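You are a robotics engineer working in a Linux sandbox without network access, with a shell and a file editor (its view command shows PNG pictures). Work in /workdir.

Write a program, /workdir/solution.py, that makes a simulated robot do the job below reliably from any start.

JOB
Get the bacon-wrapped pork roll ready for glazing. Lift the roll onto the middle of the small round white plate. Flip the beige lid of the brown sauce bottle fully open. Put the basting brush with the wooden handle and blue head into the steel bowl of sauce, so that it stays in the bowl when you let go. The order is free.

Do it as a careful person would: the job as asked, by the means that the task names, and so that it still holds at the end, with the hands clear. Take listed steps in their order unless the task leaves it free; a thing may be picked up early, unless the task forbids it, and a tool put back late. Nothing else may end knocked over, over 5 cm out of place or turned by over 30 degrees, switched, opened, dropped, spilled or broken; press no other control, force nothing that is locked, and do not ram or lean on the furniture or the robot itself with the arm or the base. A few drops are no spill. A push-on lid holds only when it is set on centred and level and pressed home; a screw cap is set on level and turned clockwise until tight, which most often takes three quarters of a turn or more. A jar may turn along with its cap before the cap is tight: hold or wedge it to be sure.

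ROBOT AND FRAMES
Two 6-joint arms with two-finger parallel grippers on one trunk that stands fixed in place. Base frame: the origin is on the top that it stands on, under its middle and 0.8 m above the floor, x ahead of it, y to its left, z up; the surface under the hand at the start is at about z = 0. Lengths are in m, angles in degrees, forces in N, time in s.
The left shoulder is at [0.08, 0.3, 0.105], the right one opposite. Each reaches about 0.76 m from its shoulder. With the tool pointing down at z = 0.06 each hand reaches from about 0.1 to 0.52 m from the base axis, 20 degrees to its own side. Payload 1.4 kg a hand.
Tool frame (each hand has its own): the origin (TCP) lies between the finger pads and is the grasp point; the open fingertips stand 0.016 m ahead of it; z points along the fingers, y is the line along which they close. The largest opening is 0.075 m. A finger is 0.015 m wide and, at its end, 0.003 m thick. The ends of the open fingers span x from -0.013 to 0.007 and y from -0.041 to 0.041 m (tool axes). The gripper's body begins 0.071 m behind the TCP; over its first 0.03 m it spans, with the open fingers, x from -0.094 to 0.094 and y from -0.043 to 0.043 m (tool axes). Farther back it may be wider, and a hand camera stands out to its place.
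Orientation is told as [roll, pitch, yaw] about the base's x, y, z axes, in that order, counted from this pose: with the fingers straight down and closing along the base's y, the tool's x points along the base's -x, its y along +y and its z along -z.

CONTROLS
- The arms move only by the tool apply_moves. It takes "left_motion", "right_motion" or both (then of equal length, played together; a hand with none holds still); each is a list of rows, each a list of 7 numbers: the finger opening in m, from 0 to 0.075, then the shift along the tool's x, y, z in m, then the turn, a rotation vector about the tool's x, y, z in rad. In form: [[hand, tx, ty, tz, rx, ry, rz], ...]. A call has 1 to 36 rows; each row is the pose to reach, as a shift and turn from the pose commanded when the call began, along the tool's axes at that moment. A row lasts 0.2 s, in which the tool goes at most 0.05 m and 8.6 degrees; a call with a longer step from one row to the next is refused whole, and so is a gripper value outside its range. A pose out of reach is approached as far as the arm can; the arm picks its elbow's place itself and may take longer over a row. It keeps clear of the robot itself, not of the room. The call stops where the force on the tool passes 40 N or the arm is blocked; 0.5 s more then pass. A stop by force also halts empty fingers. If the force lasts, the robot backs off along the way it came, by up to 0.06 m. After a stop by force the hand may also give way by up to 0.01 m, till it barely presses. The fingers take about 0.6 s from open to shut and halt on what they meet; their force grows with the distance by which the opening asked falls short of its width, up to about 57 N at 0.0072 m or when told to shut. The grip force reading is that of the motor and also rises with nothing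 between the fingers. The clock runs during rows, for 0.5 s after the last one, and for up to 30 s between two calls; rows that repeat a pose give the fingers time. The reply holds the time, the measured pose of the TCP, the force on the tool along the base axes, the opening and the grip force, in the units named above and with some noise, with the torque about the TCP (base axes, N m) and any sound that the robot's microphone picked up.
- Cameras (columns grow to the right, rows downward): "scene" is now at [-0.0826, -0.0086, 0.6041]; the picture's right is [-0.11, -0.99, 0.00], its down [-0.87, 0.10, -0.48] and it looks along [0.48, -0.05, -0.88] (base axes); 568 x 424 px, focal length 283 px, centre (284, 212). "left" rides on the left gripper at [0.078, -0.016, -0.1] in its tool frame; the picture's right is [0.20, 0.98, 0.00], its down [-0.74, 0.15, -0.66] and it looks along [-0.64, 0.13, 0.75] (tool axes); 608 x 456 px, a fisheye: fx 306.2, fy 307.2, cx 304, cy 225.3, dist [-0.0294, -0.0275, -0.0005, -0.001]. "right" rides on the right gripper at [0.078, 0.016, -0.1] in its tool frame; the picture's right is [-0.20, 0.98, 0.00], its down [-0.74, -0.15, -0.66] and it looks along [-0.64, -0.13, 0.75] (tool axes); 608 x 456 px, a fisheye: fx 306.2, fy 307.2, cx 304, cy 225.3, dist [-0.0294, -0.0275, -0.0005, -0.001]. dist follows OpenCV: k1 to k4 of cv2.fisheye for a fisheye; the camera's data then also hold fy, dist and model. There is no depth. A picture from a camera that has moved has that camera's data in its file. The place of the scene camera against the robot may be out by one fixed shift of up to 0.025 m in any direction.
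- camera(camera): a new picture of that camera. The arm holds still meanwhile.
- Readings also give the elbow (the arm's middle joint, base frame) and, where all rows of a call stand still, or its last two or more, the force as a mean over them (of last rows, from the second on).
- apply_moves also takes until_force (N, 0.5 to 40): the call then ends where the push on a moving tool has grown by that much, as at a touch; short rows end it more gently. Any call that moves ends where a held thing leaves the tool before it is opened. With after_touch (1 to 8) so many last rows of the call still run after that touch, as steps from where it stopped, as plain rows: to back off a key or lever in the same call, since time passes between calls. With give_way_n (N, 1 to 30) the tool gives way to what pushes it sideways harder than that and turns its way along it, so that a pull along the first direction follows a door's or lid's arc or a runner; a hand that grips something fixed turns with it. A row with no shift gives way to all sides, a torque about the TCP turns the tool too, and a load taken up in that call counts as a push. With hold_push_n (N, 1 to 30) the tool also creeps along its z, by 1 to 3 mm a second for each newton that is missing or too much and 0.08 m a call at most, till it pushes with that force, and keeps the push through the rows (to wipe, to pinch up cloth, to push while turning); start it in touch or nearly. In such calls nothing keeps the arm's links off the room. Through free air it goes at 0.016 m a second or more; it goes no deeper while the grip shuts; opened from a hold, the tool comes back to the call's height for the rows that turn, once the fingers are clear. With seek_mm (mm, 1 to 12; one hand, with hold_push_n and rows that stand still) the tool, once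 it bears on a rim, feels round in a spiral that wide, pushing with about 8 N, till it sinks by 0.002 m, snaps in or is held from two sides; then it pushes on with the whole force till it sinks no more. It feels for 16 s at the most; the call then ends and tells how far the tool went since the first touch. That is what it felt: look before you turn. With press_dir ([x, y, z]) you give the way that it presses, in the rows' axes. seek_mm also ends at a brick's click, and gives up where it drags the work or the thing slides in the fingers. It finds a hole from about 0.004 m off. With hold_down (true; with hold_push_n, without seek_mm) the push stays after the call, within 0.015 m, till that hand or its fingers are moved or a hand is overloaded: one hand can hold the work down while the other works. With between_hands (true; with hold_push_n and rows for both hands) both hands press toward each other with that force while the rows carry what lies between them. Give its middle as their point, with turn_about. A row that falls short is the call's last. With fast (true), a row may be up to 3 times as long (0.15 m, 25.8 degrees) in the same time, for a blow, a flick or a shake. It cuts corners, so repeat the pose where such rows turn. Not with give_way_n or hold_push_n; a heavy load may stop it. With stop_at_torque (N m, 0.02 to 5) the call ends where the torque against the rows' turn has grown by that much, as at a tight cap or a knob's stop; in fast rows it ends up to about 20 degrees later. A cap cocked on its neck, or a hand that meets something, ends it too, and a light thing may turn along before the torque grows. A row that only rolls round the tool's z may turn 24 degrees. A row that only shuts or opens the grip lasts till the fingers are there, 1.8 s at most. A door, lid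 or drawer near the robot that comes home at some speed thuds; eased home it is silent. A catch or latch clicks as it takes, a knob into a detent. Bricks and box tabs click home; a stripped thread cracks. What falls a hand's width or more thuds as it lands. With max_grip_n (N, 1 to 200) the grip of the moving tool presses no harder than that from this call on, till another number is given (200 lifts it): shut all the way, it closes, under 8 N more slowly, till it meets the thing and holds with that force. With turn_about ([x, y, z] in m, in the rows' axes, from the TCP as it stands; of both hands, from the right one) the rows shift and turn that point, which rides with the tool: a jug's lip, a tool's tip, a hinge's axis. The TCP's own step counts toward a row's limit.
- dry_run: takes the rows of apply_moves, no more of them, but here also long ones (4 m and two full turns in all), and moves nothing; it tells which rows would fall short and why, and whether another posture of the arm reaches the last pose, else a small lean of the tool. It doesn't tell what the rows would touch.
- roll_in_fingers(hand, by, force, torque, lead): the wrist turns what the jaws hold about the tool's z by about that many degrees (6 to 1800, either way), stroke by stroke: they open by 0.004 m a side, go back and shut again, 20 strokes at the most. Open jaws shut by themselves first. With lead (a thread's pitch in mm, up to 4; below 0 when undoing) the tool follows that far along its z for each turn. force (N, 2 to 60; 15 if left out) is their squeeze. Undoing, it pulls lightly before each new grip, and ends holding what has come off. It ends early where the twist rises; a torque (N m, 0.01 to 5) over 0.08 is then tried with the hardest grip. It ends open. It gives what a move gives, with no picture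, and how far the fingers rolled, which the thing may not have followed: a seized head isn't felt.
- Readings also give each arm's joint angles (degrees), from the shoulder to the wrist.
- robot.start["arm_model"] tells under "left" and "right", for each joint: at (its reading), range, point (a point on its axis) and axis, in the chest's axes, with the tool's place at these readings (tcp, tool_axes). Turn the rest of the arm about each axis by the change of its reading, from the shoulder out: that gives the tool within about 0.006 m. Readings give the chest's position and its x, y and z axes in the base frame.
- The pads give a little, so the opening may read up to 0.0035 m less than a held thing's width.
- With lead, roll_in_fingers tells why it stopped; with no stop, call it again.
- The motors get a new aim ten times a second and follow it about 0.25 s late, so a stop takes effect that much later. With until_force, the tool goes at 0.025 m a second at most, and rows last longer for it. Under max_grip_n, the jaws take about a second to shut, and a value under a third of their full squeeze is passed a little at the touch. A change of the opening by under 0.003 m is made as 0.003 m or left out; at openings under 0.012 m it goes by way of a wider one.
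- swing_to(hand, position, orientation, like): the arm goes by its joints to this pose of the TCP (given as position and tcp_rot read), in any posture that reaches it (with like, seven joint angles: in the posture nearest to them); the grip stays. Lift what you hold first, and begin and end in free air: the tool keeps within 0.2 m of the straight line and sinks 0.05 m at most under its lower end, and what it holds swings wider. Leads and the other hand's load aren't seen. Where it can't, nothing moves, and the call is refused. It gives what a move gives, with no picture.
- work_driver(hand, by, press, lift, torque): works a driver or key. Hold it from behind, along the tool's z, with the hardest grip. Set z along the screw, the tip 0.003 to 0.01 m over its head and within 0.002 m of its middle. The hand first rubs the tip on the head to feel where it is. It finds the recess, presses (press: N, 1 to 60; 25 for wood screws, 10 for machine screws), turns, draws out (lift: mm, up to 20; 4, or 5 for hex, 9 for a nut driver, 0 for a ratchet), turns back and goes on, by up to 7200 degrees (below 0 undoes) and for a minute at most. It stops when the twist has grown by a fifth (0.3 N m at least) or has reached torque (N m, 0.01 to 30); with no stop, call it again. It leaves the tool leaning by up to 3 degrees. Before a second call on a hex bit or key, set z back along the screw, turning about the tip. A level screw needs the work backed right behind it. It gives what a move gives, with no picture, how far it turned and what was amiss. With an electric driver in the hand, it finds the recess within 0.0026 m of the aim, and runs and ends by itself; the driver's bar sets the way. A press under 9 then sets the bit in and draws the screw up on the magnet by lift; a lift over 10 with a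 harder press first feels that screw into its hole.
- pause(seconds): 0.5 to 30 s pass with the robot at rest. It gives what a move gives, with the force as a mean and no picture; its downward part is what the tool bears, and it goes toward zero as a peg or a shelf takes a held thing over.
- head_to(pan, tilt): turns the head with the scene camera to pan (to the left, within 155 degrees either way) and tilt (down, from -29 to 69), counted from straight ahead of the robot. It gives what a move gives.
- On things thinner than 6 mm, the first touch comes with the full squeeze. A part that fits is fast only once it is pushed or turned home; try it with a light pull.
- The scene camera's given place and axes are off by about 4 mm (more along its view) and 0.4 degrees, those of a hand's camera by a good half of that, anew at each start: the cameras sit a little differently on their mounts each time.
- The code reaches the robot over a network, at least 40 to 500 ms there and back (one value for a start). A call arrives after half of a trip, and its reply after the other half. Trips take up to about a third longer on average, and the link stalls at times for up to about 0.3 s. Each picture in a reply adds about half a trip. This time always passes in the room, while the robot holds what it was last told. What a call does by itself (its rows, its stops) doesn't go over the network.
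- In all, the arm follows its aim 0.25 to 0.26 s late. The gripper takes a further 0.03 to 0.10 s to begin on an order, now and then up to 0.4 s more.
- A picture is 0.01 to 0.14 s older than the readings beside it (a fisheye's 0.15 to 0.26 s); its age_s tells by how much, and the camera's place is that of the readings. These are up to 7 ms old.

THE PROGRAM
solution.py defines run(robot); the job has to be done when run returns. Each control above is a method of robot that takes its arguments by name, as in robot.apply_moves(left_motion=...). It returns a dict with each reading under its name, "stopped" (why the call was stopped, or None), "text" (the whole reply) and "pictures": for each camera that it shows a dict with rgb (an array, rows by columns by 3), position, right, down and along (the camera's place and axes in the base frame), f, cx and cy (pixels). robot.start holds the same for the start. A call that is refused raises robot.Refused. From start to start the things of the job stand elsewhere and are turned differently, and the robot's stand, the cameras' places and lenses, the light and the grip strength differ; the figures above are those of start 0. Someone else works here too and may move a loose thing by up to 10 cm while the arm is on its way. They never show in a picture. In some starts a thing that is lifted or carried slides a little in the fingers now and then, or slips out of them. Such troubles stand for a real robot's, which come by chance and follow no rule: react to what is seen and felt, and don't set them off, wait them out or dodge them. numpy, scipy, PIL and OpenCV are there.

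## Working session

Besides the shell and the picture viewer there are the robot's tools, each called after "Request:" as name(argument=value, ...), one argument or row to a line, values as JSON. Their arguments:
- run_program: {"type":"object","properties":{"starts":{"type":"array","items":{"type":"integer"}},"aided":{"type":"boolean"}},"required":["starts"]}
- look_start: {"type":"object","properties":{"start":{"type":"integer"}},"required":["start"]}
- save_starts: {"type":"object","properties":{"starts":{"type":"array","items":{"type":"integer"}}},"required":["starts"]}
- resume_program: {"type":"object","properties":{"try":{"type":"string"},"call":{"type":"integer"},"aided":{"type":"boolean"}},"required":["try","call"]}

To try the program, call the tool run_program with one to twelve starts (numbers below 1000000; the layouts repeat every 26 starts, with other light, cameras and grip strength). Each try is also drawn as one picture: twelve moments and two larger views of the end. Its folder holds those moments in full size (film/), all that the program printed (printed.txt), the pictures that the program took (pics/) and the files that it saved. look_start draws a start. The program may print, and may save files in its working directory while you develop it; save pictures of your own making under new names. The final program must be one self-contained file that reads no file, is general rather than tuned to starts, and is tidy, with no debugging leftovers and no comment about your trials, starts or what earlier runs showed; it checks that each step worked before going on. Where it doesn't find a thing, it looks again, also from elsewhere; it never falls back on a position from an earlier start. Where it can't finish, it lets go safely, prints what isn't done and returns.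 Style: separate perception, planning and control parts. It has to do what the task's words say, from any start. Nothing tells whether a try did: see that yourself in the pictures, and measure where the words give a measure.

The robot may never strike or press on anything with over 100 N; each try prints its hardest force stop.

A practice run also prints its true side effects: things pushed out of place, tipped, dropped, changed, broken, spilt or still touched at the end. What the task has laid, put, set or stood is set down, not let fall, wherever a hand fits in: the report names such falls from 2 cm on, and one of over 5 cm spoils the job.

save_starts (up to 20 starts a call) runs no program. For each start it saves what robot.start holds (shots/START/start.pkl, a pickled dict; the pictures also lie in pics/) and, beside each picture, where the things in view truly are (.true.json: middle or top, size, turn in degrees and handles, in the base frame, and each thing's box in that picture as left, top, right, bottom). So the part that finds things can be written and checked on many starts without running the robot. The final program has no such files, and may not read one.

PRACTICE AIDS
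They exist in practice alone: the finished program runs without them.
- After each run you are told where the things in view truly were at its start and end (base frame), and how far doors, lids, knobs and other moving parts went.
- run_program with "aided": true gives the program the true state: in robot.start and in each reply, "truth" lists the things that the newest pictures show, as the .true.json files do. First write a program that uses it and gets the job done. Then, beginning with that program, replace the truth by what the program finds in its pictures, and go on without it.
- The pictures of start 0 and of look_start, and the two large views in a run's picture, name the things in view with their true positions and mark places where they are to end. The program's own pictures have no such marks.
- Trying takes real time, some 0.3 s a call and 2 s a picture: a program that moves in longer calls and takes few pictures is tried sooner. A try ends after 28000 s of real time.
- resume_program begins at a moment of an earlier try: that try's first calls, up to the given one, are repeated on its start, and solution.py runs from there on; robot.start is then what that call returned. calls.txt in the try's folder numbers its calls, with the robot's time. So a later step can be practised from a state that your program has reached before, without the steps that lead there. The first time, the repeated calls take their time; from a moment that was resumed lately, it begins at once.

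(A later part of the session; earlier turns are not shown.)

View /workdir/view/a.png

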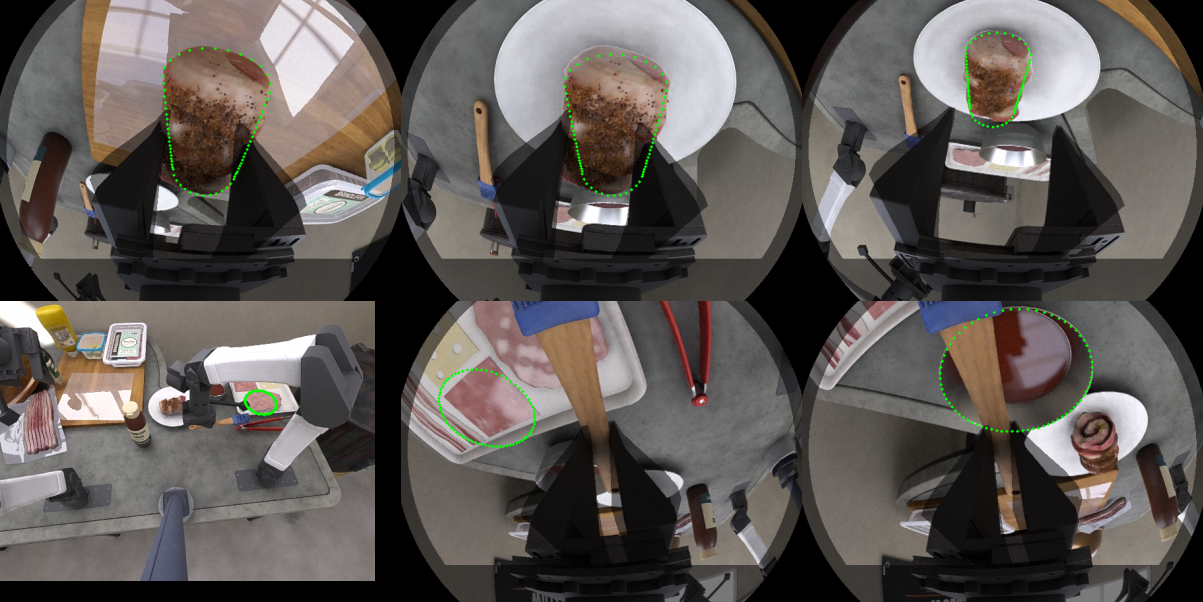

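```bash
cd /workdir && wc -l src/*.py dev/*.py && cat mk.sh && cat src/1_geometry.py src/2_calibration.py
```

```text
   230 src/1_geometry.py
   188 src/2_calibration.py
   624 src/3_perception.py
   171 src/4_control.py
   367 src/5_planning.py
   354 src/6_jobs.py
     2 dev/all.py
    54 dev/ba.py
    66 dev/ba2.py
     1 dev/ba3.py
    47 dev/base.py
    24 dev/cam.py
    50 dev/ctl.py
    19 dev/e1.py
    25 dev/e10.py
    25 dev/e2.py
     8 dev/e3.py
    10 dev/e4.py
    22 dev/e5.py
     8 dev/e6.py
    40 dev/e7.py
    59 dev/e8.py
    33 dev/e9.py
    37 dev/lib.py
    61 dev/log.py
    10 dev/mont.py
    48 dev/rec.py
    18 dev/t1.py
     4 dev/t10.py
    13 dev/t2.py
    17 dev/t3.py
    15 dev/t4.py
    36 dev/t5.py
    22 dev/t6.py
    24 dev/t7.py
    24 dev/t8.py
    15 dev/t9.py
    15 dev/t_cal.py
  2786 total
#!/bin/sh
cd /workdir; cat "$@" > solution.py; python3 -m py_compile solution.py && echo built
"""Roll onto the plate, brush into the sauce bowl, sauce lid flipped open.

Parts: geometry, calibration, perception, control, planning, the three jobs.
Poses are (position, rotation matrix) in the base frame; m, N and degrees.
"""
from collections import namedtuple
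from itertools import permutations, product

import cv2
import numpy as np
from scipy import ndimage
from scipy.optimize import least_squares
from scipy.spatial import cKDTree
from scipy.spatial.distance import cdist
from scipy.spatial.transform import Rotation

HANDS = ("left", "right")
UP = np.array([0.0, 0.0, 1.0])
TOOL_DOWN = np.diag([-1.0, 1.0, -1.0])
FULL_OPENING = 0.075
TIP_AHEAD = 0.016
# Sections through a finger in the tool frame: z, least x, greatest x, thickness.
FINGER_SECTIONS = [(0.0165, -0.003, 0.006, 0.0025), (0.0, -0.013, 0.0075, 0.006),
                   (-0.02, -0.026, 0.0075, 0.016), (-0.035, -0.04, 0.0075, 0.024),
                   (-0.045, -0.06, 0.0075, 0.028), (-0.052, -0.096, 0.0075, 0.028),
                   (-0.066, -0.096, 0.0075, 0.028)]


class Trouble(Exception):
    """A step cannot be carried on as planned."""


# ---------------------------------------------------------------------------
# Geometry
# ---------------------------------------------------------------------------

def unit(v):
    v = np.asarray(v, float)
    return v / np.maximum(np.linalg.norm(v, axis=-1, keepdims=True), 1e-12)


def turn(axis, degrees):
    return cv2.Rodrigues(unit(axis) * np.radians(degrees))[0]


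def angle_between(rot_a, rot_b):
    return np.degrees(np.arccos(np.clip((np.trace(rot_a.T @ rot_b) - 1) / 2, -1, 1)))


def wrap(degrees, period=360.0):
    return (degrees + period / 2) % period - period / 2


def heading(v):
    return np.degrees(np.arctan2(v[1], v[0]))


def level(degrees):
    """The horizontal unit vector with that heading."""
    return np.array([np.cos(np.radians(degrees)), np.sin(np.radians(degrees)), 0.0])


def at_height(p, z):
    return np.array([p[0], p[1], z], float)


def flat_distance(a, b):
    return float(np.hypot(a[0] - b[0], a[1] - b[1]))


def pointing(azimuth, dip, spin=0.0):
    """Tool rotation with the fingers toward `azimuth` and `dip` below the horizontal."""
    return turn(UP, azimuth) @ turn([0, 1, 0], dip - 90) @ TOOL_DOWN @ turn(UP, spin)


def compose(outer, inner):
    return outer[0] + outer[1] @ inner[0], outer[1] @ inner[1]


def invert(pose):
    return -pose[1].T @ pose[0], pose[1].T


def moved(pose, by):
    return pose[0] + by, pose[1]


def backed(pose, distance):
    """The tool pose drawn back along its fingers."""
    return moved(pose, -distance * pose[1][:, 2])


def circle(centre, radius, count):
    a = np.linspace(0, 2 * np.pi, count, endpoint=False)
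    return np.asarray(centre) + radius * np.c_[np.cos(a), np.sin(a), np.zeros(count)]


def straight(start, end, step, degrees):
    """Evenly spaced poses after `start` up to `end`."""
    spin = Rotation.from_matrix(start[1].T @ end[1]).as_rotvec()
    count = max(np.linalg.norm(end[0] - start[0]) / step,
                np.degrees(np.linalg.norm(spin)) / degrees)
    count = max(1, int(np.ceil(count)))
    return [(start[0] + (end[0] - start[0]) * k / count,
             start[1] @ cv2.Rodrigues(spin * k / count)[0]) for k in range(1, count + 1)]


def beads(start, end, radius, count):
    """Spheres along a line, as rows of x, y, z, radius."""
    return np.c_[np.linspace(start, end, count), np.full(count, radius)]


def placed(spheres, pose):
    return np.c_[pose[0] + spheres[:, :3] @ pose[1].T, spheres[:, 3]]


def sphere_gap(a, b):
    return float((cdist(a[:, :3], b[:, :3]) - a[:, 3:] - b[:, 3]).min())


def column_gap(spheres, tops, radius):
    """Distance from spheres to upright cylinders, given by the middles of their tops."""
    tops = np.atleast_2d(tops)
    out = cdist(spheres[:, :2], tops[:, :2]) - radius
    above = spheres[:, 2:3] - tops[:, 2]
    distance = np.hypot(np.maximum(out, 0), np.maximum(above, 0)) + np.minimum(np.maximum(out, above), 0)
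    return float((distance - spheres[:, 3:]).min(initial=1.0))


class Chain:
    """Kinematics of one arm."""

    JOINTS = [0, 1, 3, 4, 5, 6]

    def __init__(self, start, hand):
        model = start["arm_model"][hand]
        chest = np.array(start["chest position"])
        axes = np.array(start["chest axes"]).T
        self.reference = np.array(model["at"])[self.JOINTS]
        self.low, self.high = np.array(model["range"])[self.JOINTS].T
        self.points = np.array(model["point"])[self.JOINTS] @ axes.T + chest
        self.axes = unit(np.array(model["axis"])[self.JOINTS] @ axes.T)
        self.tcp = axes @ model["tcp"] + chest
        self.tool = Rotation.from_matrix(axes @ np.array(model["tool_axes"]).T).as_matrix()

    def links(self, q):
        """The tool's pose, and a point on each joint's axis with that axis."""
        rot, shift = np.eye(3), np.zeros(3)
        points, axes = [], []
        for point, axis, angle in zip(self.points, self.axes, np.radians(q - self.reference)):
            points.append(rot @ point + shift)
            axes.append(rot @ axis)
            step = cv2.Rodrigues(axis * angle)[0]
            shift = shift + rot @ (point - step @ point)
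            rot = rot @ step
        return rot @ self.tcp + shift, rot @ self.tool, np.array(points), np.array(axes)

    def forward(self, q):
        return self.links(q)[:2]

    def inverse(self, pose, q):
        """The joint angles nearest to `q` that give `pose`, limits aside; None if out of reach."""
        for _ in range(40):
            p, rot, points, axes = self.links(q)
            error = np.r_[pose[0] - p, 0.2 * cv2.Rodrigues(pose[1] @ rot.T)[0].ravel()]
            if np.linalg.norm(error) < 5e-5:
                return q
            jac = np.vstack([np.cross(axes, p - points).T, 0.2 * axes.T])
            step = np.degrees(np.linalg.solve(jac.T @ jac + 2e-5 * np.eye(6), jac.T @ error))
            q = q + step * min(1.0, 20 / np.abs(step).max())
        return None

    def slack(self, q):
        """Degrees to the nearest joint limit."""
        return float(np.min(np.minimum(q - self.low, self.high - q)))


class View:
    """A picture with its camera's model and pose."""

    def __init__(self, picture, camera="scene", pose=None):
        self.camera = camera
        self.rgb = np.asarray(picture["rgb"])
        self.focal = np.array([picture["f"], picture.get("fy", picture["f"])], float)
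        self.centre = np.array([picture["cx"], picture["cy"]]) - 0.5
        self.dist = picture["dist"] if picture.get("model") == "fisheye" else None
        axes = np.column_stack([picture["right"], picture["down"], picture["along"]])
        told = np.array(picture["position"], float), Rotation.from_matrix(axes).as_matrix()
        self.position, self.rot = told if pose is None else pose
        self.grey = np.full(3, 90.0)
        self.maps = {}
        self.usable = np.ones(self.rgb.shape[:2], bool)
        if self.dist is not None:
            rows, cols = np.indices(self.usable.shape)
            self.usable = np.hypot(cols - self.centre[0], rows - self.centre[1]) < 0.96 * self.focal[0]

    def _bend(self, theta):
        k, t = self.dist, theta * theta
        return theta * (1 + t * (k[0] + t * (k[1] + t * (k[2] + t * k[3]))))

    def pixels_of_local(self, p):
        if self.dist is None:
            return p[..., :2] / np.maximum(p[..., 2:], 1e-4) * self.focal + self.centre
        r = np.maximum(np.hypot(p[..., 0], p[..., 1]), 1e-9)
        theta = np.arctan2(r, p[..., 2])
        bent = np.where(theta < 1.4, self._bend(theta), 4.0)
        return p[..., :2] * (bent / r)[..., None] * self.focal + self.centre

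    def local_rays(self, pixels):
        m = (np.asarray(pixels, float) - self.centre) / self.focal
        if self.dist is None:
            return unit(np.concatenate([m, np.ones_like(m[..., :1])], -1))
        r = np.maximum(np.linalg.norm(m, axis=-1, keepdims=True), 1e-9)
        table = np.linspace(0, 1.4, 700)
        theta = np.interp(r, self._bend(table), table)
        return np.concatenate([m * np.sin(theta) / r, np.cos(theta)], -1)

    def pixels(self, points):
        return self.pixels_of_local((np.asarray(points, float) - self.position) @ self.rot)

    def scale(self, point):
        """Pixels per metre at that point."""
        return self.focal[0] / np.linalg.norm(point - self.position)

    def sees(self, pixels):
        col, row = np.moveaxis(np.round(np.clip(pixels, -9, 9999)).astype(int), -1, 0)
        height, width = self.usable.shape
        inside = (col >= 1) & (col < width - 1) & (row >= 1) & (row < height - 1)
        return inside & self.usable[np.clip(row, 0, height - 1), np.clip(col, 0, width - 1)]


# ---------------------------------------------------------------------------
# Calibration: joint offsets and camera mounts, from the hands' own pictures
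# ---------------------------------------------------------------------------

VISIBLE_TIP = np.array([0.0046, 0.0391, 0.016])
MATCHES_PER_PAIR = 40


def read_pose(reply, hand):
    rot = Rotation.from_euler("xyz", reply[hand + "_tcp_rot"], degrees=True).as_matrix()
    return np.array(reply[hand + "_position"], float), rot @ TOOL_DOWN


class HandModel:
    """Where a hand and its camera truly are, given the motor readings."""

    SPREAD = np.array([1.2, 1.2, 1.2, 3, 2, 4, 0.004, 0.004, 0.004, 0.3, 0.3, 0.3])

    def __init__(self, start, hand):
        self.hand = hand
        self.chain = Chain(start, hand)
        self.lens = View(start["pictures"][hand])
        p, rot = read_pose(start, hand)
        self.told_mount = rot.T @ (self.lens.position - p), rot.T @ self.lens.rot
        self.errors = np.zeros(12)

    @property
    def offsets(self):
        return self.errors[:6]

    def motor_angles(self, reply):
        q = np.array(reply[self.hand + "_joint angles"])[Chain.JOINTS]
        finer = self.chain.inverse(read_pose(reply, self.hand), q)
        return q if finer is None or np.abs(finer - q).max() > 1 else finer

    def tool_pose(self, q):
        return self.chain.forward(q + self.offsets)

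    def mount(self):
        return (self.told_mount[0] + self.errors[6:9],
                self.told_mount[1] @ cv2.Rodrigues(np.radians(self.errors[9:]))[0])

    def camera_pose(self, q):
        (p, rot), (place, axes) = self.tool_pose(q), self.mount()
        return p + rot @ place, rot @ axes

    def pixels_of_tool(self, points):
        place, axes = self.mount()
        return self.lens.pixels_of_local((np.asarray(points) - place) @ axes)

    def tip_pixels(self):
        return self.pixels_of_tool([VISIBLE_TIP * [1, -1, 1], VISIBLE_TIP])

    def gripper_mask(self, opening):
        """Pixels that the hand's own fingers and body cover."""
        mask = np.zeros(self.lens.usable.shape, np.uint8)
        for side in (-1, 1):
            rings = [np.array([[x, side * (y + opening / 2), z] for x in (back, front)
                               for y in (-0.0008, thick + 0.0008)])
                     for z, back, front, thick in FINGER_SECTIONS[:-1]]
            for pair in zip(rings, rings[1:]):
                corners = np.round(self.pixels_of_tool(np.vstack(pair))).astype(np.int32)
                cv2.fillConvexPoly(mask, cv2.convexHull(corners), 1)
        mask[int(self.pixels_of_tool([-0.09, 0, -0.05])[1]):] = 1
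        return mask.astype(bool)


def find_fingertips(greys, expected):
    """Pixels of the two open fingertips: what stays dark in all of a hand's pictures."""
    stack = np.percentile(greys, 80, axis=0).astype(np.float32)
    tips = []
    for (col, row), lean in zip(np.round(expected).astype(int), (0.25, -0.25)):
        corner = np.array([col - 30, row - 25])
        patch = stack[corner[1]:corner[1] + 65, corner[0]:corner[0] + 60]
        patch = cv2.resize(patch, None, fx=4, fy=4, interpolation=cv2.INTER_CUBIC)
        dark = np.percentile(patch[-100:], 6)
        bright = np.percentile(patch[:60], 25)
        labels, count = ndimage.label(patch < (dark + bright) / 2)
        if count == 0 or bright < 1.3 * dark:
            return None
        rows, cols = np.nonzero(labels == np.argmax(np.bincount(labels.ravel())[1:]) + 1)
        reach = lean * cols - rows
        end = reach > reach.max() - 6
        tips.append(corner + (np.array([cols[end].mean(), rows[end].mean()]) + 0.5) / 4 - 0.5)
    tips = np.array(tips)
    return tips if np.abs(tips - expected).max() < 20 else None


class Calibration:
    """Fits both hand models to features seen from several postures."""

    def __init__(self, models):
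        self.models = models
        self.sift = cv2.SIFT_create(1200, contrastThreshold=0.015)
        self.shots = []
        self.matches = []
        self.pairs = []

    def add(self, q, view):
        grey = cv2.cvtColor(view.rgb, cv2.COLOR_RGB2GRAY)
        keys, codes = self.sift.detectAndCompute(grey, view.usable.astype(np.uint8))
        if len(keys) < 30:
            return
        rays = view.local_rays(np.array([key.pt for key in keys]) - 0.25)
        for index, other in enumerate(self.shots):
            ours, theirs, ratio = np.array([(best.queryIdx, best.trainIdx, best.distance / (second.distance + 1))
                                            for best, second in cv2.BFMatcher().knnMatch(codes, other["codes"], 2)]).T
            a, b = rays[ours.astype(int)], other["rays"][theirs.astype(int)]
            self.matches.append((len(self.shots), index, a[ratio < 0.8], b[ratio < 0.8]))
            a, b = self._consistent(a[ratio < 0.72], b[ratio < 0.72])
            if len(a):
                self.pairs.append((len(self.shots), index, a, b))
        self.shots.append({"hand": view.camera, "q": q, "grey": grey, "rays": rays, "codes": codes})

    @staticmethod
    def _consistent(a, b):
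        """Some of the matched rays that agree on one motion of the camera."""
        if len(a) < 20:
            return [], []
        _, inliers = cv2.findEssentialMat(a[:, :2] / a[:, 2:], b[:, :2] / b[:, 2:], np.eye(3),
                                          cv2.RANSAC, 0.999, 0.004)
        if inliers is None or inliers.sum() < 16:
            return [], []
        keep = np.flatnonzero(inliers)
        keep = keep[np.unique(np.linspace(0, len(keep) - 1, MATCHES_PER_PAIR).astype(int))]
        return a[keep], b[keep]

    def _camera_poses(self):
        return [self.models[shot["hand"]].camera_pose(shot["q"]) for shot in self.shots]

    def solve(self):
        """Updates the models; returns the median misfit in pixels."""
        if len(self.pairs) < 8:
            return np.inf
        first = np.concatenate([[pair[0]] * len(pair[2]) for pair in self.pairs])
        second = np.concatenate([[pair[1]] * len(pair[2]) for pair in self.pairs])
        rays_a = np.vstack([pair[2] for pair in self.pairs])
        rays_b = np.vstack([pair[3] for pair in self.pairs])
        tips = {}
        for hand, model in self.models.items():
            greys = [shot["grey"] for shot in self.shots if shot["hand"] == hand]
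            found = find_fingertips(greys, model.tip_pixels()) if len(greys) > 3 else None
            if found is not None:
                tips[hand] = found

        def misfit(x):
            for model, errors in zip(self.models.values(), x.reshape(-1, 12)):
                model.errors = errors * model.SPREAD
            places, rots = (np.array(part) for part in zip(*self._camera_poses()))
            a = np.einsum("nij,nj->ni", rots[first], rays_a)
            b = np.einsum("nij,nj->ni", rots[second], rays_b)
            base = places[second] - places[first]
            normal_a, normal_b = np.cross(base, a), np.cross(base, b)
            scale = np.sqrt((normal_a ** 2 + normal_b ** 2).sum(1) + 1e-12)
            return self.models["left"].lens.focal[0] * (normal_a * b).sum(1) / scale

        def residuals(x, softness):
            off = misfit(x)
            robust = np.sign(off) * softness * np.sqrt(np.log1p((off / softness) ** 2))
            anchors = [8 * (self.models[hand].tip_pixels() - seen).ravel()
                       for hand, seen in tips.items()]
            return np.concatenate([robust, 3 * x, *anchors])

        x = np.concatenate([model.errors / model.SPREAD for model in self.models.values()])
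        for softness in (6.0, 1.0):
            x = least_squares(residuals, x, args=(softness,), max_nfev=15, ftol=1e-4).x
        return float(np.median(np.abs(misfit(x))))

    def landmarks(self):
        """Points in the room on which at least three pairs of pictures agree."""
        poses = self._camera_poses()
        found = [np.zeros((0, 4))]
        for number, (first, second, rays_a, rays_b) in enumerate(self.matches):
            (from_a, rot_a), (from_b, rot_b) = poses[first], poses[second]
            a, b = rays_a @ rot_a.T, rays_b @ rot_b.T
            normal = np.cross(a, b)
            parallax = (normal ** 2).sum(1) + 1e-12
            range_a = (np.cross(from_b - from_a, b) * normal).sum(1) / parallax
            range_b = (np.cross(from_b - from_a, a) * normal).sum(1) / parallax
            on_a, on_b = from_a + a * range_a[:, None], from_b + b * range_b[:, None]
            good = ((np.linalg.norm(on_a - on_b, axis=1) < 0.003) & (parallax > 0.015)
                    & (np.minimum(range_a, range_b) > 0.08))
            found.append(np.c_[on_a[good], np.full(good.sum(), number)])
        found = np.vstack(found)
        groups = cKDTree(found[:, :3]).query_ball_point(found[:, :3], 0.008)
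        return found[np.array([len(set(found[group, 3])) >= 3 for group in groups], bool), :3]
```

```bash
cd /workdir && cat src/3_perception.py
```

```text
# ---------------------------------------------------------------------------
# Perception: colours, outlines and the five things
# ---------------------------------------------------------------------------

# A colour is a set of boxes over the three tones, see `tones`.
WHITE = (((0.55, 1.6), (-0.04, 0.03), (-0.09, 0.01)),)
BEIGE = (((-0.4, 1.0), (0.07, 0.14), (0.15, 0.3)), ((0.65, 1.3), (0.02, 0.12), (0.08, 0.2)))
BROWN = (((-1.6, -0.45), (0.25, 0.65), (-0.02, 0.22)),)
TEAL = (((-1.2, -0.2), (-0.7, -0.15), (-0.25, 0.0)),)
WOOD = (((-0.3, 0.9), (0.17, 0.31), (0.24, 0.4)),)
BLUE = (((-0.9, 0.7), (-0.35, -0.12), (-0.6, -0.32)),)
SAUCE = (((-1.1, 0.7), (0.08, 0.8), (-0.12, 0.32)),)
MEAT = (((-1.1, 0.4), (0.3, 0.75), (0.04, 0.42)), ((-0.7, 0.5), (0.18, 0.3), (0.19, 0.28)))
CRUST = (((-1.0, 0.05), (0.32, 0.55), (0.24, 0.5)),)

MARK_SHARE = 0.5
WORKSPACE = np.array([0.38, 0.0]), np.array([0.27, 0.56])
NEARBY = np.array([0.17, 0.17])


def table_colour(views):
    """The commonest near-grey colour on the table in one camera's pictures."""
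    spots = np.mgrid[0.1:0.5:0.005, -0.4:0.4:0.005, 0:1].reshape(3, -1).T
    colours = []
    for view in views:
        pixels = view.pixels(spots)
        col, row = np.round(pixels[view.sees(pixels)]).astype(int).T
        colours.append(cv2.blur(view.rgb, (5, 5))[row, col])
    colours = np.vstack(colours) + 3.0
    colours = colours[(colours.min(1) > 30) & (colours.max(1) < 200)]
    chroma = -np.diff(np.log(colours))
    middle = np.zeros(2)
    for reach in (0.25, 0.12, 0.06, 0.06):
        near = np.linalg.norm(chroma - middle, axis=1) < reach
        if not near.any():
            return np.full(3, 90.0)
        middle = np.median(chroma[near], axis=0)
    return np.exp(np.log(colours[near]).mean(0))


def tones(view):
    """Per pixel, against the table's colour: log brightness, log red/green, log green/blue."""
    if "tones" not in view.maps:
        smooth = cv2.GaussianBlur(view.rgb.astype(np.float32), (0, 0), 0.8)
        r, g, b = np.moveaxis(np.log((smooth + 3) / view.grey), -1, 0)
        view.maps["tones"] = np.dstack([(r + g + b) / 3, r - g, g - b]).astype(np.float32)
    return view.maps["tones"]


def likeness(view, colour):
    """From 0 to 1 per pixel: how well it fits the colour."""
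    if colour not in view.maps:
        best = 0.0
        for box in colour:
            low, high = np.float32(box).T
            outside = np.maximum(np.maximum(low - tones(view), tones(view) - high), 0)
            outside /= np.float32([0.15, 0.035, 0.035])
            best = np.maximum(best, np.exp(-0.5 * np.einsum("ijk,ijk->ij", outside, outside)))
        view.maps[colour] = best
    return view.maps[colour]


def sample(image, pixels):
    flat = np.asarray(pixels, np.float32).reshape(-1, pixels.shape[-2], 2)
    values = cv2.remap(image, flat[..., 0], flat[..., 1], cv2.INTER_LINEAR,
                       borderMode=cv2.BORDER_REPLICATE)
    return values.reshape(pixels.shape[:-1] + image.shape[2:])


class Overhead:
    """Pictures laid out on level planes and averaged, for a coarse search."""

    CELL = 0.003

    def __init__(self, views, centre, half):
        self.views = views
        self.spots = np.stack(np.meshgrid(*(np.arange(c - h, c + h, self.CELL)
                                            for c, h in zip(centre, half))), -1)
        self.planes = {}

    def _average(self, z, layer):
        if z not in self.planes:
            points = np.dstack([self.spots, np.full(self.spots.shape[:2], z)])
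            pixels = [np.float32(view.pixels(points)) for view in self.views]
            self.planes[z] = [(view, at, view.sees(at)) for view, at in zip(self.views, pixels)]
        total = sum(np.atleast_3d(layer(view, at)) * seen[..., None]
                    for view, at, seen in self.planes[z])
        count = sum(seen for _, _, seen in self.planes[z]) + 0.2
        return np.float32(total / count[..., None])

    def colour(self, colour, z):
        return self._average(z, lambda view, at: sample(likeness(view, colour), at))[..., 0]

    def _offsets(self, reach):
        steps = self.CELL * np.arange(-int(reach / self.CELL) - 1, int(reach / self.CELL) + 2)
        return np.meshgrid(steps, steps)

    @staticmethod
    def _mean(layer, kernel):
        return cv2.filter2D(layer, -1, np.float32(kernel / np.abs(kernel).sum()),
                            borderType=cv2.BORDER_CONSTANT)

    def ring(self, layer, inner, outer):
        radius = np.hypot(*self._offsets(outer))
        return self._mean(layer, (radius >= inner) & (radius <= outer))

    def strip(self, layer, direction, start, end, inner, outer):
        """The mean from `start` to `end` along a heading, from `inner` to `outer` on both sides."""
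        x, y = self._offsets(np.hypot(max(abs(start), abs(end)), outer))
        c, s, _ = level(direction)
        along, across = c * x + s * y, np.abs(c * y - s * x)
        return self._mean(layer, (along >= start) & (along <= end) & (across >= inner) & (across <= outer))

    def roundness(self, z, radius):
        """How far edges follow a level circle round each spot."""
        def directions(view, at):
            flat = sample(tones(view), at)
            gx, gy = cv2.Sobel(flat, -1, 1, 0), cv2.Sobel(flat, -1, 0, 1)
            strength = (gx * gx + gy * gy).sum(-1, keepdims=True) + 0.15
            return np.dstack([(gx * gx - gy * gy).sum(-1), (2 * gx * gy).sum(-1)]) / strength

        edges = self._average(z, directions)
        x, y = self._offsets(radius + 0.009)
        band = np.exp(-0.5 * ((np.hypot(x, y) - radius) / 0.003) ** 2)
        twice = 2 * np.arctan2(y, x)
        return np.maximum(self._mean(edges[..., 0], band * np.cos(twice))
                          + self._mean(edges[..., 1], band * np.sin(twice)), 0)

    def peaks(self, scores, count=3):
        """The best spots, well apart, in a stack of score maps: (x, y, index of the map)."""
        scores = np.array(scores)
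        best, found = scores.max(0), []
        least = 0.35 * best.max()
        while len(found) < count and best.max() > max(least, 1e-3):
            row, col = np.unravel_index(best.argmax(), best.shape)
            found.append((*self.spots[row, col], scores[:, row, col].argmax()))
            best[np.linalg.norm(self.spots - self.spots[row, col], axis=-1) < 0.035] = 0
        return found


def outward(loop):
    along = unit(np.roll(loop, -1, 0) - np.roll(loop, 1, 0))
    normals = np.c_[along[:, 1], -along[:, 0]]
    return normals * np.sign(((loop - loop.mean(0)) * normals).sum())


def edge_offsets(view, colour, pixels, normals, reach):
    """Along each outward normal: where a colour ends at an edge, and whether it does."""
    steps = np.arange(-reach - 3.5, reach + 3.6, 0.5)
    where = pixels[:, None] + normals[:, None] * steps[:, None]
    values = sample(tones(view), where)
    change = np.linalg.norm(values[:, 8:-6] - values[:, 6:-8], axis=-1)
    score = np.sqrt(change) * (1 - 0.4 * (steps[7:-7] / reach) ** 2)
    if colour:
        like = ndimage.uniform_filter1d(sample(likeness(view, colour), where), 5)
        score *= like[:, 2:-12] * (1 - 0.8 * like[:, 12:-2])
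    score = score[:, 1:-1] * (change[:, 1:-1] >= np.maximum(change[:, :-2], change[:, 2:]))
    index, best = np.arange(len(score)), score.argmax(1)
    before, peak, after = (change[index, best + k] for k in range(3))
    fine = np.clip(0.5 * (before - after) / np.minimum(before - 2 * peak + after, -1e-6), -1, 1)
    return steps[best + 8] + 0.5 * fine, score[index, best] > (0.09 if colour else 0.2)


def damped(misses, softness):
    """Residuals whose squares grow only slowly beyond `softness`, so that outliers weigh little."""
    return np.sign(misses) * np.sqrt(np.log1p((misses / softness) ** 2))


def cylinder_outline(view, start, end, radius, arc=16, side=12):
    """The silhouette of a cylinder, as a loop of points."""
    axis = unit(end - start)
    beyond = (view.position - start) @ axis
    toward = view.position - start - beyond * axis
    half = np.arccos(min(1.0, radius / max(np.linalg.norm(toward), 1e-6)))
    near, far = np.linspace(-half, half, arc), -np.linspace(half, 2 * np.pi - half, arc)
    first = far if beyond < 0 else near
    last = far if beyond > np.linalg.norm(end - start) else near
    between = np.linspace(0, 1, side + 2)[1:-1]
    a = np.r_[first, np.full(side, half), last[::-1], np.full(side, -half)][:, None]
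    share = np.r_[np.zeros(arc), between, np.ones(arc), between[::-1]][:, None]
    return start + share * (end - start) + radius * (np.cos(a) * unit(toward)
                                                     + np.sin(a) * np.cross(axis, unit(toward)))


class Thing:
    """Something to be found. Its `state` begins with x, y and z of its reference point."""

    name = ""
    spread = ()       # how far each number of the state may stray from a guess
    tolerance = 0.0015  # how far the real outline may lie from the modelled one
    enough = 0.55     # share of the outline that has to be seen for a find
    SHAPE = None      # spheres in its own frame, for keeping clear of it

    def __init__(self):
        self.state = None
        self.views = []

    @property
    def place(self):
        return self.state[:3]

    def guesses(self, overhead):
        raise NotImplementedError

    def loops(self, view, state):
        """The outline in that view: loops of points, each with the colour inside or None."""
        raise NotImplementedError

    def marks(self, view, state):
        """Groups of points inside the outline, each with the colour that it has to show."""
        return []

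    def _coloured(self, view, state):
        shares = [1.0]
        for points, colour in self.marks(view, state):
            pixels = view.pixels(points)
            seen = view.sees(pixels)
            if np.sum(seen) > 2:
                shares.append(sample(likeness(view, colour), pixels)[seen].mean() / MARK_SHARE)
        return min(shares)

    def _points(self, view, state):
        return view.pixels(np.vstack([loop for loop, _ in self.loops(view, state)]))

    def _edges(self, view, state, reach):
        """Edge pixels near the outline, the outline's normals, which were found, which are in view."""
        reach = float(np.clip(reach * view.scale(state[:3]), 2.5, 40))
        parts = []
        for loop, colour in self.loops(view, state):
            pixels = view.pixels(loop)
            normals = outward(pixels)
            offsets, found = edge_offsets(view, colour, pixels, normals, reach)
            hits = pixels + normals * offsets[:, None]
            seen = view.sees(pixels) & view.sees(hits + 3 * normals) & view.sees(hits - 3 * normals)
            parts.append((hits, normals, found & seen, seen))
        return [np.concatenate(column) for column in zip(*parts)]

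    def fit(self, views, guess, spread=None):
        """Moves the outline onto the pictures' edges: the state and the share that fits."""
        guess = np.asarray(guess, float)
        spread = np.asarray(self.spread if spread is None else spread)
        shown = [view.sees(self._points(view, guess)).mean() for view in views]
        worth = [share ** 2 * view.scale(guess[:3]) for share, view in zip(shown, views)]
        views = [views[k] for k in np.argsort(worth)[::-1][:5] if shown[k] > 0.25]
        if not views:
            return guess, 0.0
        shift = np.zeros(len(guess))
        slack = [0.7 + self.tolerance * view.scale(guess[:3]) for view in views]
        for reach in (0.012, 0.008, 0.004, 0.002):
            edges = [self._edges(view, guess + shift * spread, reach + self.tolerance) for view in views]
            if sum(found.sum() for _, _, found, _ in edges) < 12:
                return guess, 0.0

            def misses(trial):
                return np.concatenate([
                    ((self._points(view, guess + trial * spread) - hits) * normals).sum(1)[found] / give
                    for view, give, (hits, normals, found, _) in zip(views, slack, edges)])

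            softness = max(0.6, 0.3 * reach / self.tolerance)
            shift = least_squares(lambda trial: np.r_[damped(misses(trial), softness), 0.5 * trial],
                                  shift, max_nfev=12, ftol=1e-3).x
        seen = max(sum(seen.sum() for *_, seen in edges), 0.4 * len(edges[0][0]))
        state = guess + shift * spread
        coloured = np.mean([self._coloured(view, state) for view in views])
        return state, float(coloured * (np.abs(misses(shift)) < 1).sum() / seen)

    def detect(self, views, centre=WORKSPACE[0], half=WORKSPACE[1]):
        """The best fitting state in that area and its support."""
        guesses = self.guesses(Overhead(views, centre, half))
        if self.state is not None:
            guesses.insert(0, self.state)
        return max((self.fit(views, guess) for guess in guesses), key=lambda fit: fit[1], default=(None, 0.0))

    def adopt(self, state, views=()):
        self.state = np.array(state, float)
        self.views = list(views)

    def observe(self, view):
        """Follows the thing in a new picture; False where that does not show it."""
        state, support = self.detect([view], self.place[:2], NEARBY)
        if support < self.enough:
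            return False
        views = [other for other in self.views if other.camera == view.camera][-1:] + [view]
        if len(views) > 1:
            joint, _ = self.fit(views, state)
            if min(self.fit([each], joint, 1e-4)[1] for each in views) > 0.75 * support:
                state = joint
        self.adopt(state, [view])
        return True

    def pose(self):
        return self.place, np.eye(3)

    def gap(self, spheres):
        return sphere_gap(spheres, placed(self.SHAPE, self.pose()))


class Plate(Thing):
    """State: the middle of its rim."""

    name = "plate"
    RADIUS, HEIGHT, FLOOR = 0.1005, 0.019, 0.006
    SHAPE = np.c_[circle([0, 0, -0.009], 0.092, 40), np.full(40, 0.01)]
    spread = (0.02, 0.02, 0.004)

    def guesses(self, overhead):
        white = overhead.colour(WHITE, self.HEIGHT)
        contrast = (overhead.ring(white, 0.6 * self.RADIUS, 0.92 * self.RADIUS)
                    - overhead.ring(white, 1.08 * self.RADIUS, 1.25 * self.RADIUS))
        score = contrast * overhead.roundness(self.HEIGHT, self.RADIUS)
        return [(x, y, self.HEIGHT) for x, y, _ in overhead.peaks([score])]

    def loops(self, view, state):
        return [(circle(state[:3], self.RADIUS, 72), WHITE)]


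class Bowl(Thing):
    """State: the middle of its rim."""

    name = "bowl"
    RADIUS, HEIGHT, SAUCE_DEPTH = 0.058, 0.052, 0.028
    spread = (0.02, 0.02, 0.004)

    def guesses(self, overhead):
        sauce = overhead.colour(SAUCE, 0.6 * self.HEIGHT)
        around = overhead.ring(sauce, self.RADIUS, 1.25 * self.RADIUS)
        contrast = overhead.ring(sauce, 0, 0.6 * self.RADIUS) - 0.7 * around
        score = contrast * overhead.roundness(self.HEIGHT, self.RADIUS)
        return [(x, y, self.HEIGHT) for x, y, _ in overhead.peaks([score])]

    def loops(self, view, state):
        return [(circle(state[:3], self.RADIUS, 72), None)]

    def gap(self, spheres):
        return column_gap(spheres, self.place, self.RADIUS + 0.002)

    def marks(self, view, state):
        surface = state[:3] - self.SAUCE_DEPTH * UP
        points = np.vstack([circle(surface, radius, 16) for radius in (0.012, 0.024, 0.036)])
        sight = view.position - points
        crossing = points + sight * self.SAUCE_DEPTH / np.maximum(sight[:, 2:], 1e-3)
        return [(points[np.linalg.norm(crossing - state[:3], axis=1) < 0.9 * self.RADIUS], SAUCE)]


class Roll(Thing):
    """State: its middle and the heading of its length."""

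    name = "roll"
    RADIUS, LENGTH, RESTING_HEIGHT = 0.027, 0.092, 0.024
    SHAPE = beads([-0.03, 0, 0], [0.03, 0, 0], 0.027, 5)
    spread = (0.02, 0.02, 0.012, 20)
    tolerance = 0.0035

    def pose(self):
        return self.place, turn(UP, self.state[3])

    def adopt(self, state, views=()):
        """Its two ends look alike, so the heading is kept near the earlier one."""
        earlier = state[3] if self.state is None else self.state[3]
        super().adopt([*state[:3], earlier + wrap(state[3] - earlier, 180)], views)

    def state_at(self, pose):
        return np.r_[pose[0], heading(pose[1][:, 0])]

    def guesses(self, overhead):
        cases = [(z, direction) for z in (0.028, 0.045) for direction in range(0, 180, 15)]
        layers = {z: (overhead.colour(MEAT, z), overhead.colour(CRUST, z + 0.6 * self.RADIUS))
                  for z, _ in cases[::12]}
        scores = []
        for z, direction in cases:
            meat, crust = layers[z]
            half, radius = self.LENGTH / 2, self.RADIUS
            body = overhead.strip(meat, direction, -half, half, 0, 0.9 * radius)
            around = overhead.strip(meat, direction, -half, half, 1.5 * radius, 2.2 * radius)
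            ends = overhead.ring(meat, 1.35 * half, 1.7 * half)
            top = overhead.strip(crust, direction, -0.7 * half, 0.7 * half, 0, 0.6 * radius)
            scores.append((body - 0.6 * (around + ends)) * (0.1 + top))
        return [(x, y, *cases[k]) for x, y, k in overhead.peaks(scores)]

    def loops(self, view, state):
        half = level(state[3]) * self.LENGTH / 2
        return [(cylinder_outline(view, state[:3] - half, state[:3] + half, self.RADIUS, 14, 20), MEAT)]

    def marks(self, view, state):
        along, across = level(state[3]), level(state[3] + 90)
        return [(np.array([state[:3] + s * along + w * across + 0.02 * UP
                           for s in np.linspace(-0.03, 0.03, 9) for w in (-0.01, 0, 0.01)]), CRUST + MEAT[:1])]


class Brush(Thing):
    """State: its middle, then heading and slope of the way from the handle to the head."""

    name = "brush"
    HALF_LENGTH, FERRULE, HEAD_HALF_WIDTH, HALF_THICKNESS = 0.103, 0.046, 0.0185, 0.0045
    HANDLE = ((-0.103, -0.101, -0.097, -0.09, -0.05, -0.02, 0.0, 0.02, 0.046),
              (0.001, 0.0076, 0.009, 0.0087, 0.008, 0.0081, 0.0086, 0.0099, 0.0127))
    SHAPE = np.vstack([beads([-0.097, 0, 0], [0.04, 0, 0], 0.008, 10)]
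                      + [beads([0.052, y, 0], [0.098, y, 0], 0.007, 4) for y in (-0.012, 0.012)])
    spread = (0.02, 0.02, 0.015, 15, 12)

    def pose(self):
        return self.place, self.axes(self.state)

    def state_at(self, pose):
        along = pose[1][:, 0]
        return np.r_[pose[0], heading(along), np.degrees(np.arcsin(along[2]))]

    @property
    def tip(self):
        return self.place + self.HALF_LENGTH * self.axes(self.state)[:, 0]

    @staticmethod
    def axes(state):
        """Columns: toward the head, across, and the normal of its flat side."""
        return turn(UP, state[3]) @ turn([0, 1, 0], -state[4])

    def guesses(self, overhead):
        # Heights of the ferrule's edge and slopes: flat, propped up, in the bowl, leaning on it.
        stances = ((0.006, 0), (0.03, 10), (0.036, -28), (0.065, 25))
        cases, scores = [], []
        for z, slope in stances:
            rise, run = np.sin(np.radians(slope)), np.cos(np.radians(slope))
            blue = overhead.colour(BLUE, z + 0.008 * rise)
            woods = [(s, overhead.colour(WOOD, round(z + s * rise, 3))) for s in (-0.025, -0.075)]
            for direction in range(0, 360, 10):
                head = overhead.strip(blue, direction, 0.002, 0.018, 0, 0.014)
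                handle = sum(overhead.strip(wood, direction, (s - 0.024) * run, (s + 0.024) * run, 0, 0.007)
                             for s, wood in woods)
                cases.append((z, direction, slope))
                scores.append(head * handle)
        found = [(x, y, *cases[k]) for x, y, k in overhead.peaks(scores)]
        return [(*(state[:3] - self.FERRULE * self.axes(state)[:, 0]), *state[3:])
                for state in np.array(found)]

    def loops(self, view, state):
        s = np.r_[self.HANDLE[0][:3], np.linspace(-0.09, self.FERRULE - 0.003, 22)]
        side = np.c_[s, np.interp(s, *self.HANDLE)]
        across = np.linspace(1, -1, 7)
        handle = np.vstack([side, np.c_[np.full(5, self.FERRULE), 0.012 * across[1:-1]], side[::-1] * [1, -1]])
        side = np.c_[np.linspace(self.FERRULE + 0.003, self.HALF_LENGTH - 0.003, 7), np.full(7, self.HEAD_HALF_WIDTH)]
        head = np.vstack([side, np.c_[np.full(7, self.HALF_LENGTH), 0.015 * across], side[::-1] * [1, -1],
                          np.c_[np.full(7, self.FERRULE), -0.015 * across]])
        axes = self.axes(state)
        loops = []
        for flat, colour in ((handle, WOOD), (head, BLUE)):
            # Where its side wall shows, the lower edge is the silhouette; elsewhere the upper one.
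            sight = unit((view.position - state[:3]) @ axes - np.c_[flat, np.zeros(len(flat))])
            facing = np.tanh(4 * (outward(flat) * sight[:, :2]).sum(1)) * np.sign(sight[:, 2])
            depth = np.where(np.isclose(flat[:, 0], self.FERRULE), -np.sign(sight[:, 2]), facing)
            loops.append((state[:3] + np.c_[flat, -0.4 * self.HALF_THICKNESS * depth] @ axes.T, colour))
        return loops

    def marks(self, view, state):
        def line(start, end):
            return state[:3] + np.linspace(start, end, 10)[:, None] * self.axes(state)[:, 0]

        return [(line(-0.08, 0.035), WOOD), (line(self.FERRULE + 0.003, self.FERRULE + 0.014), BLUE)]


class Bottle(Thing):
    """State: the middle of the seam under its lid."""

    name = "bottle"
    RADIUS, SEAM = 0.03, 0.187
    CAP_RADIUS, CAP_HEIGHT, LID_HEIGHT, TAB_HEIGHT = 0.021, 0.018, 0.007, 0.0055
    PROFILE = ((-0.165, -0.055, -0.045, -0.035, -0.025, -0.019),
               (0.03, 0.03, 0.029, 0.0265, 0.0225, 0.019))
    spread = (0.02, 0.02, 0.004)

    def __init__(self):
        super().__init__()
        self.tab = 0.0    # heading from the cap's middle to the lid's tab
        self.angle = 0.0  # how far the lid is open

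    def gap(self, spheres):
        return min(column_gap(spheres, self.place - 0.02 * UP, self.RADIUS),
                   column_gap(spheres, self.place, self.CAP_RADIUS),
                   sphere_gap(spheres, self.lid_spheres(self.angle)))

    def guesses(self, overhead):
        beige = overhead.colour(BEIGE, self.SEAM - 0.005)
        cap = overhead.ring(beige, 0, 0.7 * self.CAP_RADIUS) - 0.7 * overhead.ring(beige, 0.03, 0.04)
        shoulder = overhead.ring(overhead.colour(BROWN, self.SEAM - 0.06), 0, 0.7 * self.RADIUS)
        return [(x, y, self.SEAM) for x, y, _ in overhead.peaks([cap * shoulder])]

    def loops(self, view, state):
        toward = view.position - state[:3]
        z = np.linspace(-0.15, -0.022, 20)
        radius = np.interp(z, *self.PROFILE)
        flare = np.gradient(radius, z) * (toward[2] - z)
        half = np.arccos(np.clip((radius + flare) / np.hypot(*toward[:2]), -1, 1))
        body = np.c_[np.r_[half, -half[::-1]], np.r_[radius, radius[::-1]], np.r_[z, z[::-1]]]
        half = np.arccos(min(1.0, self.CAP_RADIUS / np.hypot(*toward[:2])))
        z = np.linspace(-self.CAP_HEIGHT, 0, 10)[1:]
        cap = np.c_[np.r_[np.full(9, half), np.arcsin(np.linspace(0.95, -0.95, 22)) * half / (np.pi / 2), np.full(9, -half)],
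                    np.full(40, self.CAP_RADIUS), np.r_[z[::-1], np.full(22, -self.CAP_HEIGHT), z]]
        loops = []
        for (a, r, z), colour in ((body.T, BROWN + BEIGE + TEAL), (cap.T, BEIGE)):
            a = a + np.arctan2(toward[1], toward[0])
            loops.append((state[:3] + np.c_[r * np.cos(a), r * np.sin(a), z], colour))
        return loops

    def marks(self, view, state):
        facing = heading(view.position - state[:3])
        arc = np.array([level(facing + off) for off in range(-40, 41, 10)])
        return [(state[:3] + self.CAP_RADIUS * arc - 0.009 * UP, BEIGE),
                (state[:3] + 0.027 * arc - 0.038 * UP, BROWN)]

    def tab_scores(self, view):
        """Per degree of heading: is there a patch beside the shut lid that is lit like its top?"""
        seam, support = self.fit([view], self.place, (0.01, 0.01, 0.004))
        if support < self.enough:
            return np.zeros(360)
        top = seam + self.LID_HEIGHT * UP
        shade = np.median(sample(tones(view), view.pixels(circle(top, 0.012, 12))), axis=0)
        patch = np.mgrid[0.0225:0.026:0.0015, -0.006:0.007:0.002, 0:1].reshape(3, -1).T
        points = np.array([seam + self.TAB_HEIGHT * UP + patch @ turn(UP, h).T for h in range(360)])
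        pixels = view.pixels(points)
        unlike = (sample(tones(view), pixels) - shade) / (0.12, 0.05, 0.05)
        sight = view.position - points
        crossing = points + sight * (self.LID_HEIGHT - self.TAB_HEIGHT) / np.maximum(sight[..., 2:], 1e-3)
        visible = view.sees(pixels) & (np.linalg.norm(crossing - top, axis=-1) > self.CAP_RADIUS + 0.001)
        like = (np.exp(-0.5 * (unlike ** 2).sum(-1)) * visible).sum(1) / (visible.sum(1) + 1)
        return visible.mean(1) * (like - np.maximum(np.roll(like, 45), np.roll(like, -45)))

    def find_tab(self, views):
        """Sets the heading of the shut lid's tab; False where the pictures leave it in doubt."""
        scores = ndimage.gaussian_filter1d(sum(self.tab_scores(view) for view in views), 4, mode="wrap")
        best = scores.argmax()
        rival = scores[np.abs(wrap(np.arange(360) - best)) > 35].max()
        if scores[best] < max(0.25, 2 * rival):
            return False
        self.tab = float(best)
        return True

    def lid_pose(self, angle):
        """At the hinge. Columns: toward the tab, along the hinge, out of the lid's top."""
        return self.place - self.CAP_RADIUS * level(self.tab), turn(UP, self.tab) @ turn([0, 1, 0], -angle)

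    def lid_spheres(self, angle):
        disc = np.vstack([circle([self.CAP_RADIUS, 0, 0.003], 0.015, 8), [0.043, 0, 0.003]])
        return placed(np.c_[disc, np.full(9, 0.007)], self.lid_pose(angle))

    def _lid_support(self, view, angle):
        hinge, axes = self.lid_pose(angle)
        middle = hinge + self.CAP_RADIUS * axes[:, 0]
        outline = cylinder_outline(view, middle, middle + self.LID_HEIGHT * axes[:, 2], self.CAP_RADIUS, 24, 2)
        pixels = view.pixels(outline)
        reach = max(2.5, 0.003 * view.scale(middle))
        offsets, found = edge_offsets(view, BEIGE, pixels, outward(pixels), reach)
        seen = view.sees(pixels)
        return (found * seen * np.exp(-(2 * offsets / reach) ** 2)).sum() / max(seen.sum(), 25)

    def find_lid(self, view):
        """Sets how far the lid is open; False where the picture does not show the lid."""
        angles = np.arange(0, 171, 2)
        scores = [self._lid_support(view, angle) for angle in angles]
        if max(scores) < 0.35:
            return False
        self.angle = float(angles[np.argmax(scores)])
        return True


class World:
    """What is known of the table: the five things, and points on whatever else stands there."""

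    def __init__(self):
        self.things = Plate(), Bowl(), Roll(), Brush(), Bottle()
        self.plate, self.bowl, self.roll, self.brush, self.bottle = self.things
        self.clutter = np.zeros((0, 3))

    def known(self):
        return [thing for thing in self.things if thing.state is not None]

    def set_clutter(self, points, robot_spheres):
        points = points[(points[:, 2] > 0.035) & (points[:, 2] < 0.4) & (np.abs(points[:, :2]).max(1) < 0.8)]
        _, first = np.unique(np.round(points / 0.015), axis=0, return_index=True)
        spots = np.c_[points[first], np.zeros(len(first))][:, None]
        self.clutter = np.array([spot[0, :3] for spot in spots if sphere_gap(spot, robot_spheres) > 0.03
                                 and all(thing.gap(spot) > 0.025 for thing in self.known())]).reshape(-1, 3)


class Eyes:
    """Turns pictures into views, with each camera's calibrated pose and white balance."""

    def __init__(self, rig):
        self.rig = rig
        self.greys = {}
        self.scene_shift = np.zeros(3)

    def hand(self, arm):
        view = View(self.rig.picture(arm.hand), arm.hand, arm.model.camera_pose(arm.angles))
        view.usable &= ~arm.model.gripper_mask(arm.opening)
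        view.grey = self.greys.get(arm.hand, view.grey)
        return view

    def scene(self):
        view = View(self.rig.picture("scene"))
        view.position = view.position + self.scene_shift
        if "scene" not in self.greys:
            self.balance([view])
        view.grey = self.greys["scene"]
        return view

    def balance(self, views):
        """Takes one camera's white balance from these views of it."""
        self.greys[views[0].camera] = table_colour(views)
        for view in views:
            view.grey, view.maps = self.greys[view.camera], {}

    def align_scene(self, view, things):
        """Shifts the scene camera so that it sees the things where the hands do."""
        matrix, vector = 0.01 * np.eye(3), np.zeros(3)
        for thing in things:
            state, support = thing.detect([view], thing.place[:2], NEARBY / 2)
            if support >= thing.enough and flat_distance(state, thing.place) < 0.045:
                ray = unit(state[:3] - view.position)
                across = np.eye(3) - np.outer(ray, ray)
                matrix += across
                vector += across @ (thing.place - view.position)
        self.scene_shift = self.scene_shift + np.linalg.solve(matrix, vector)
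```

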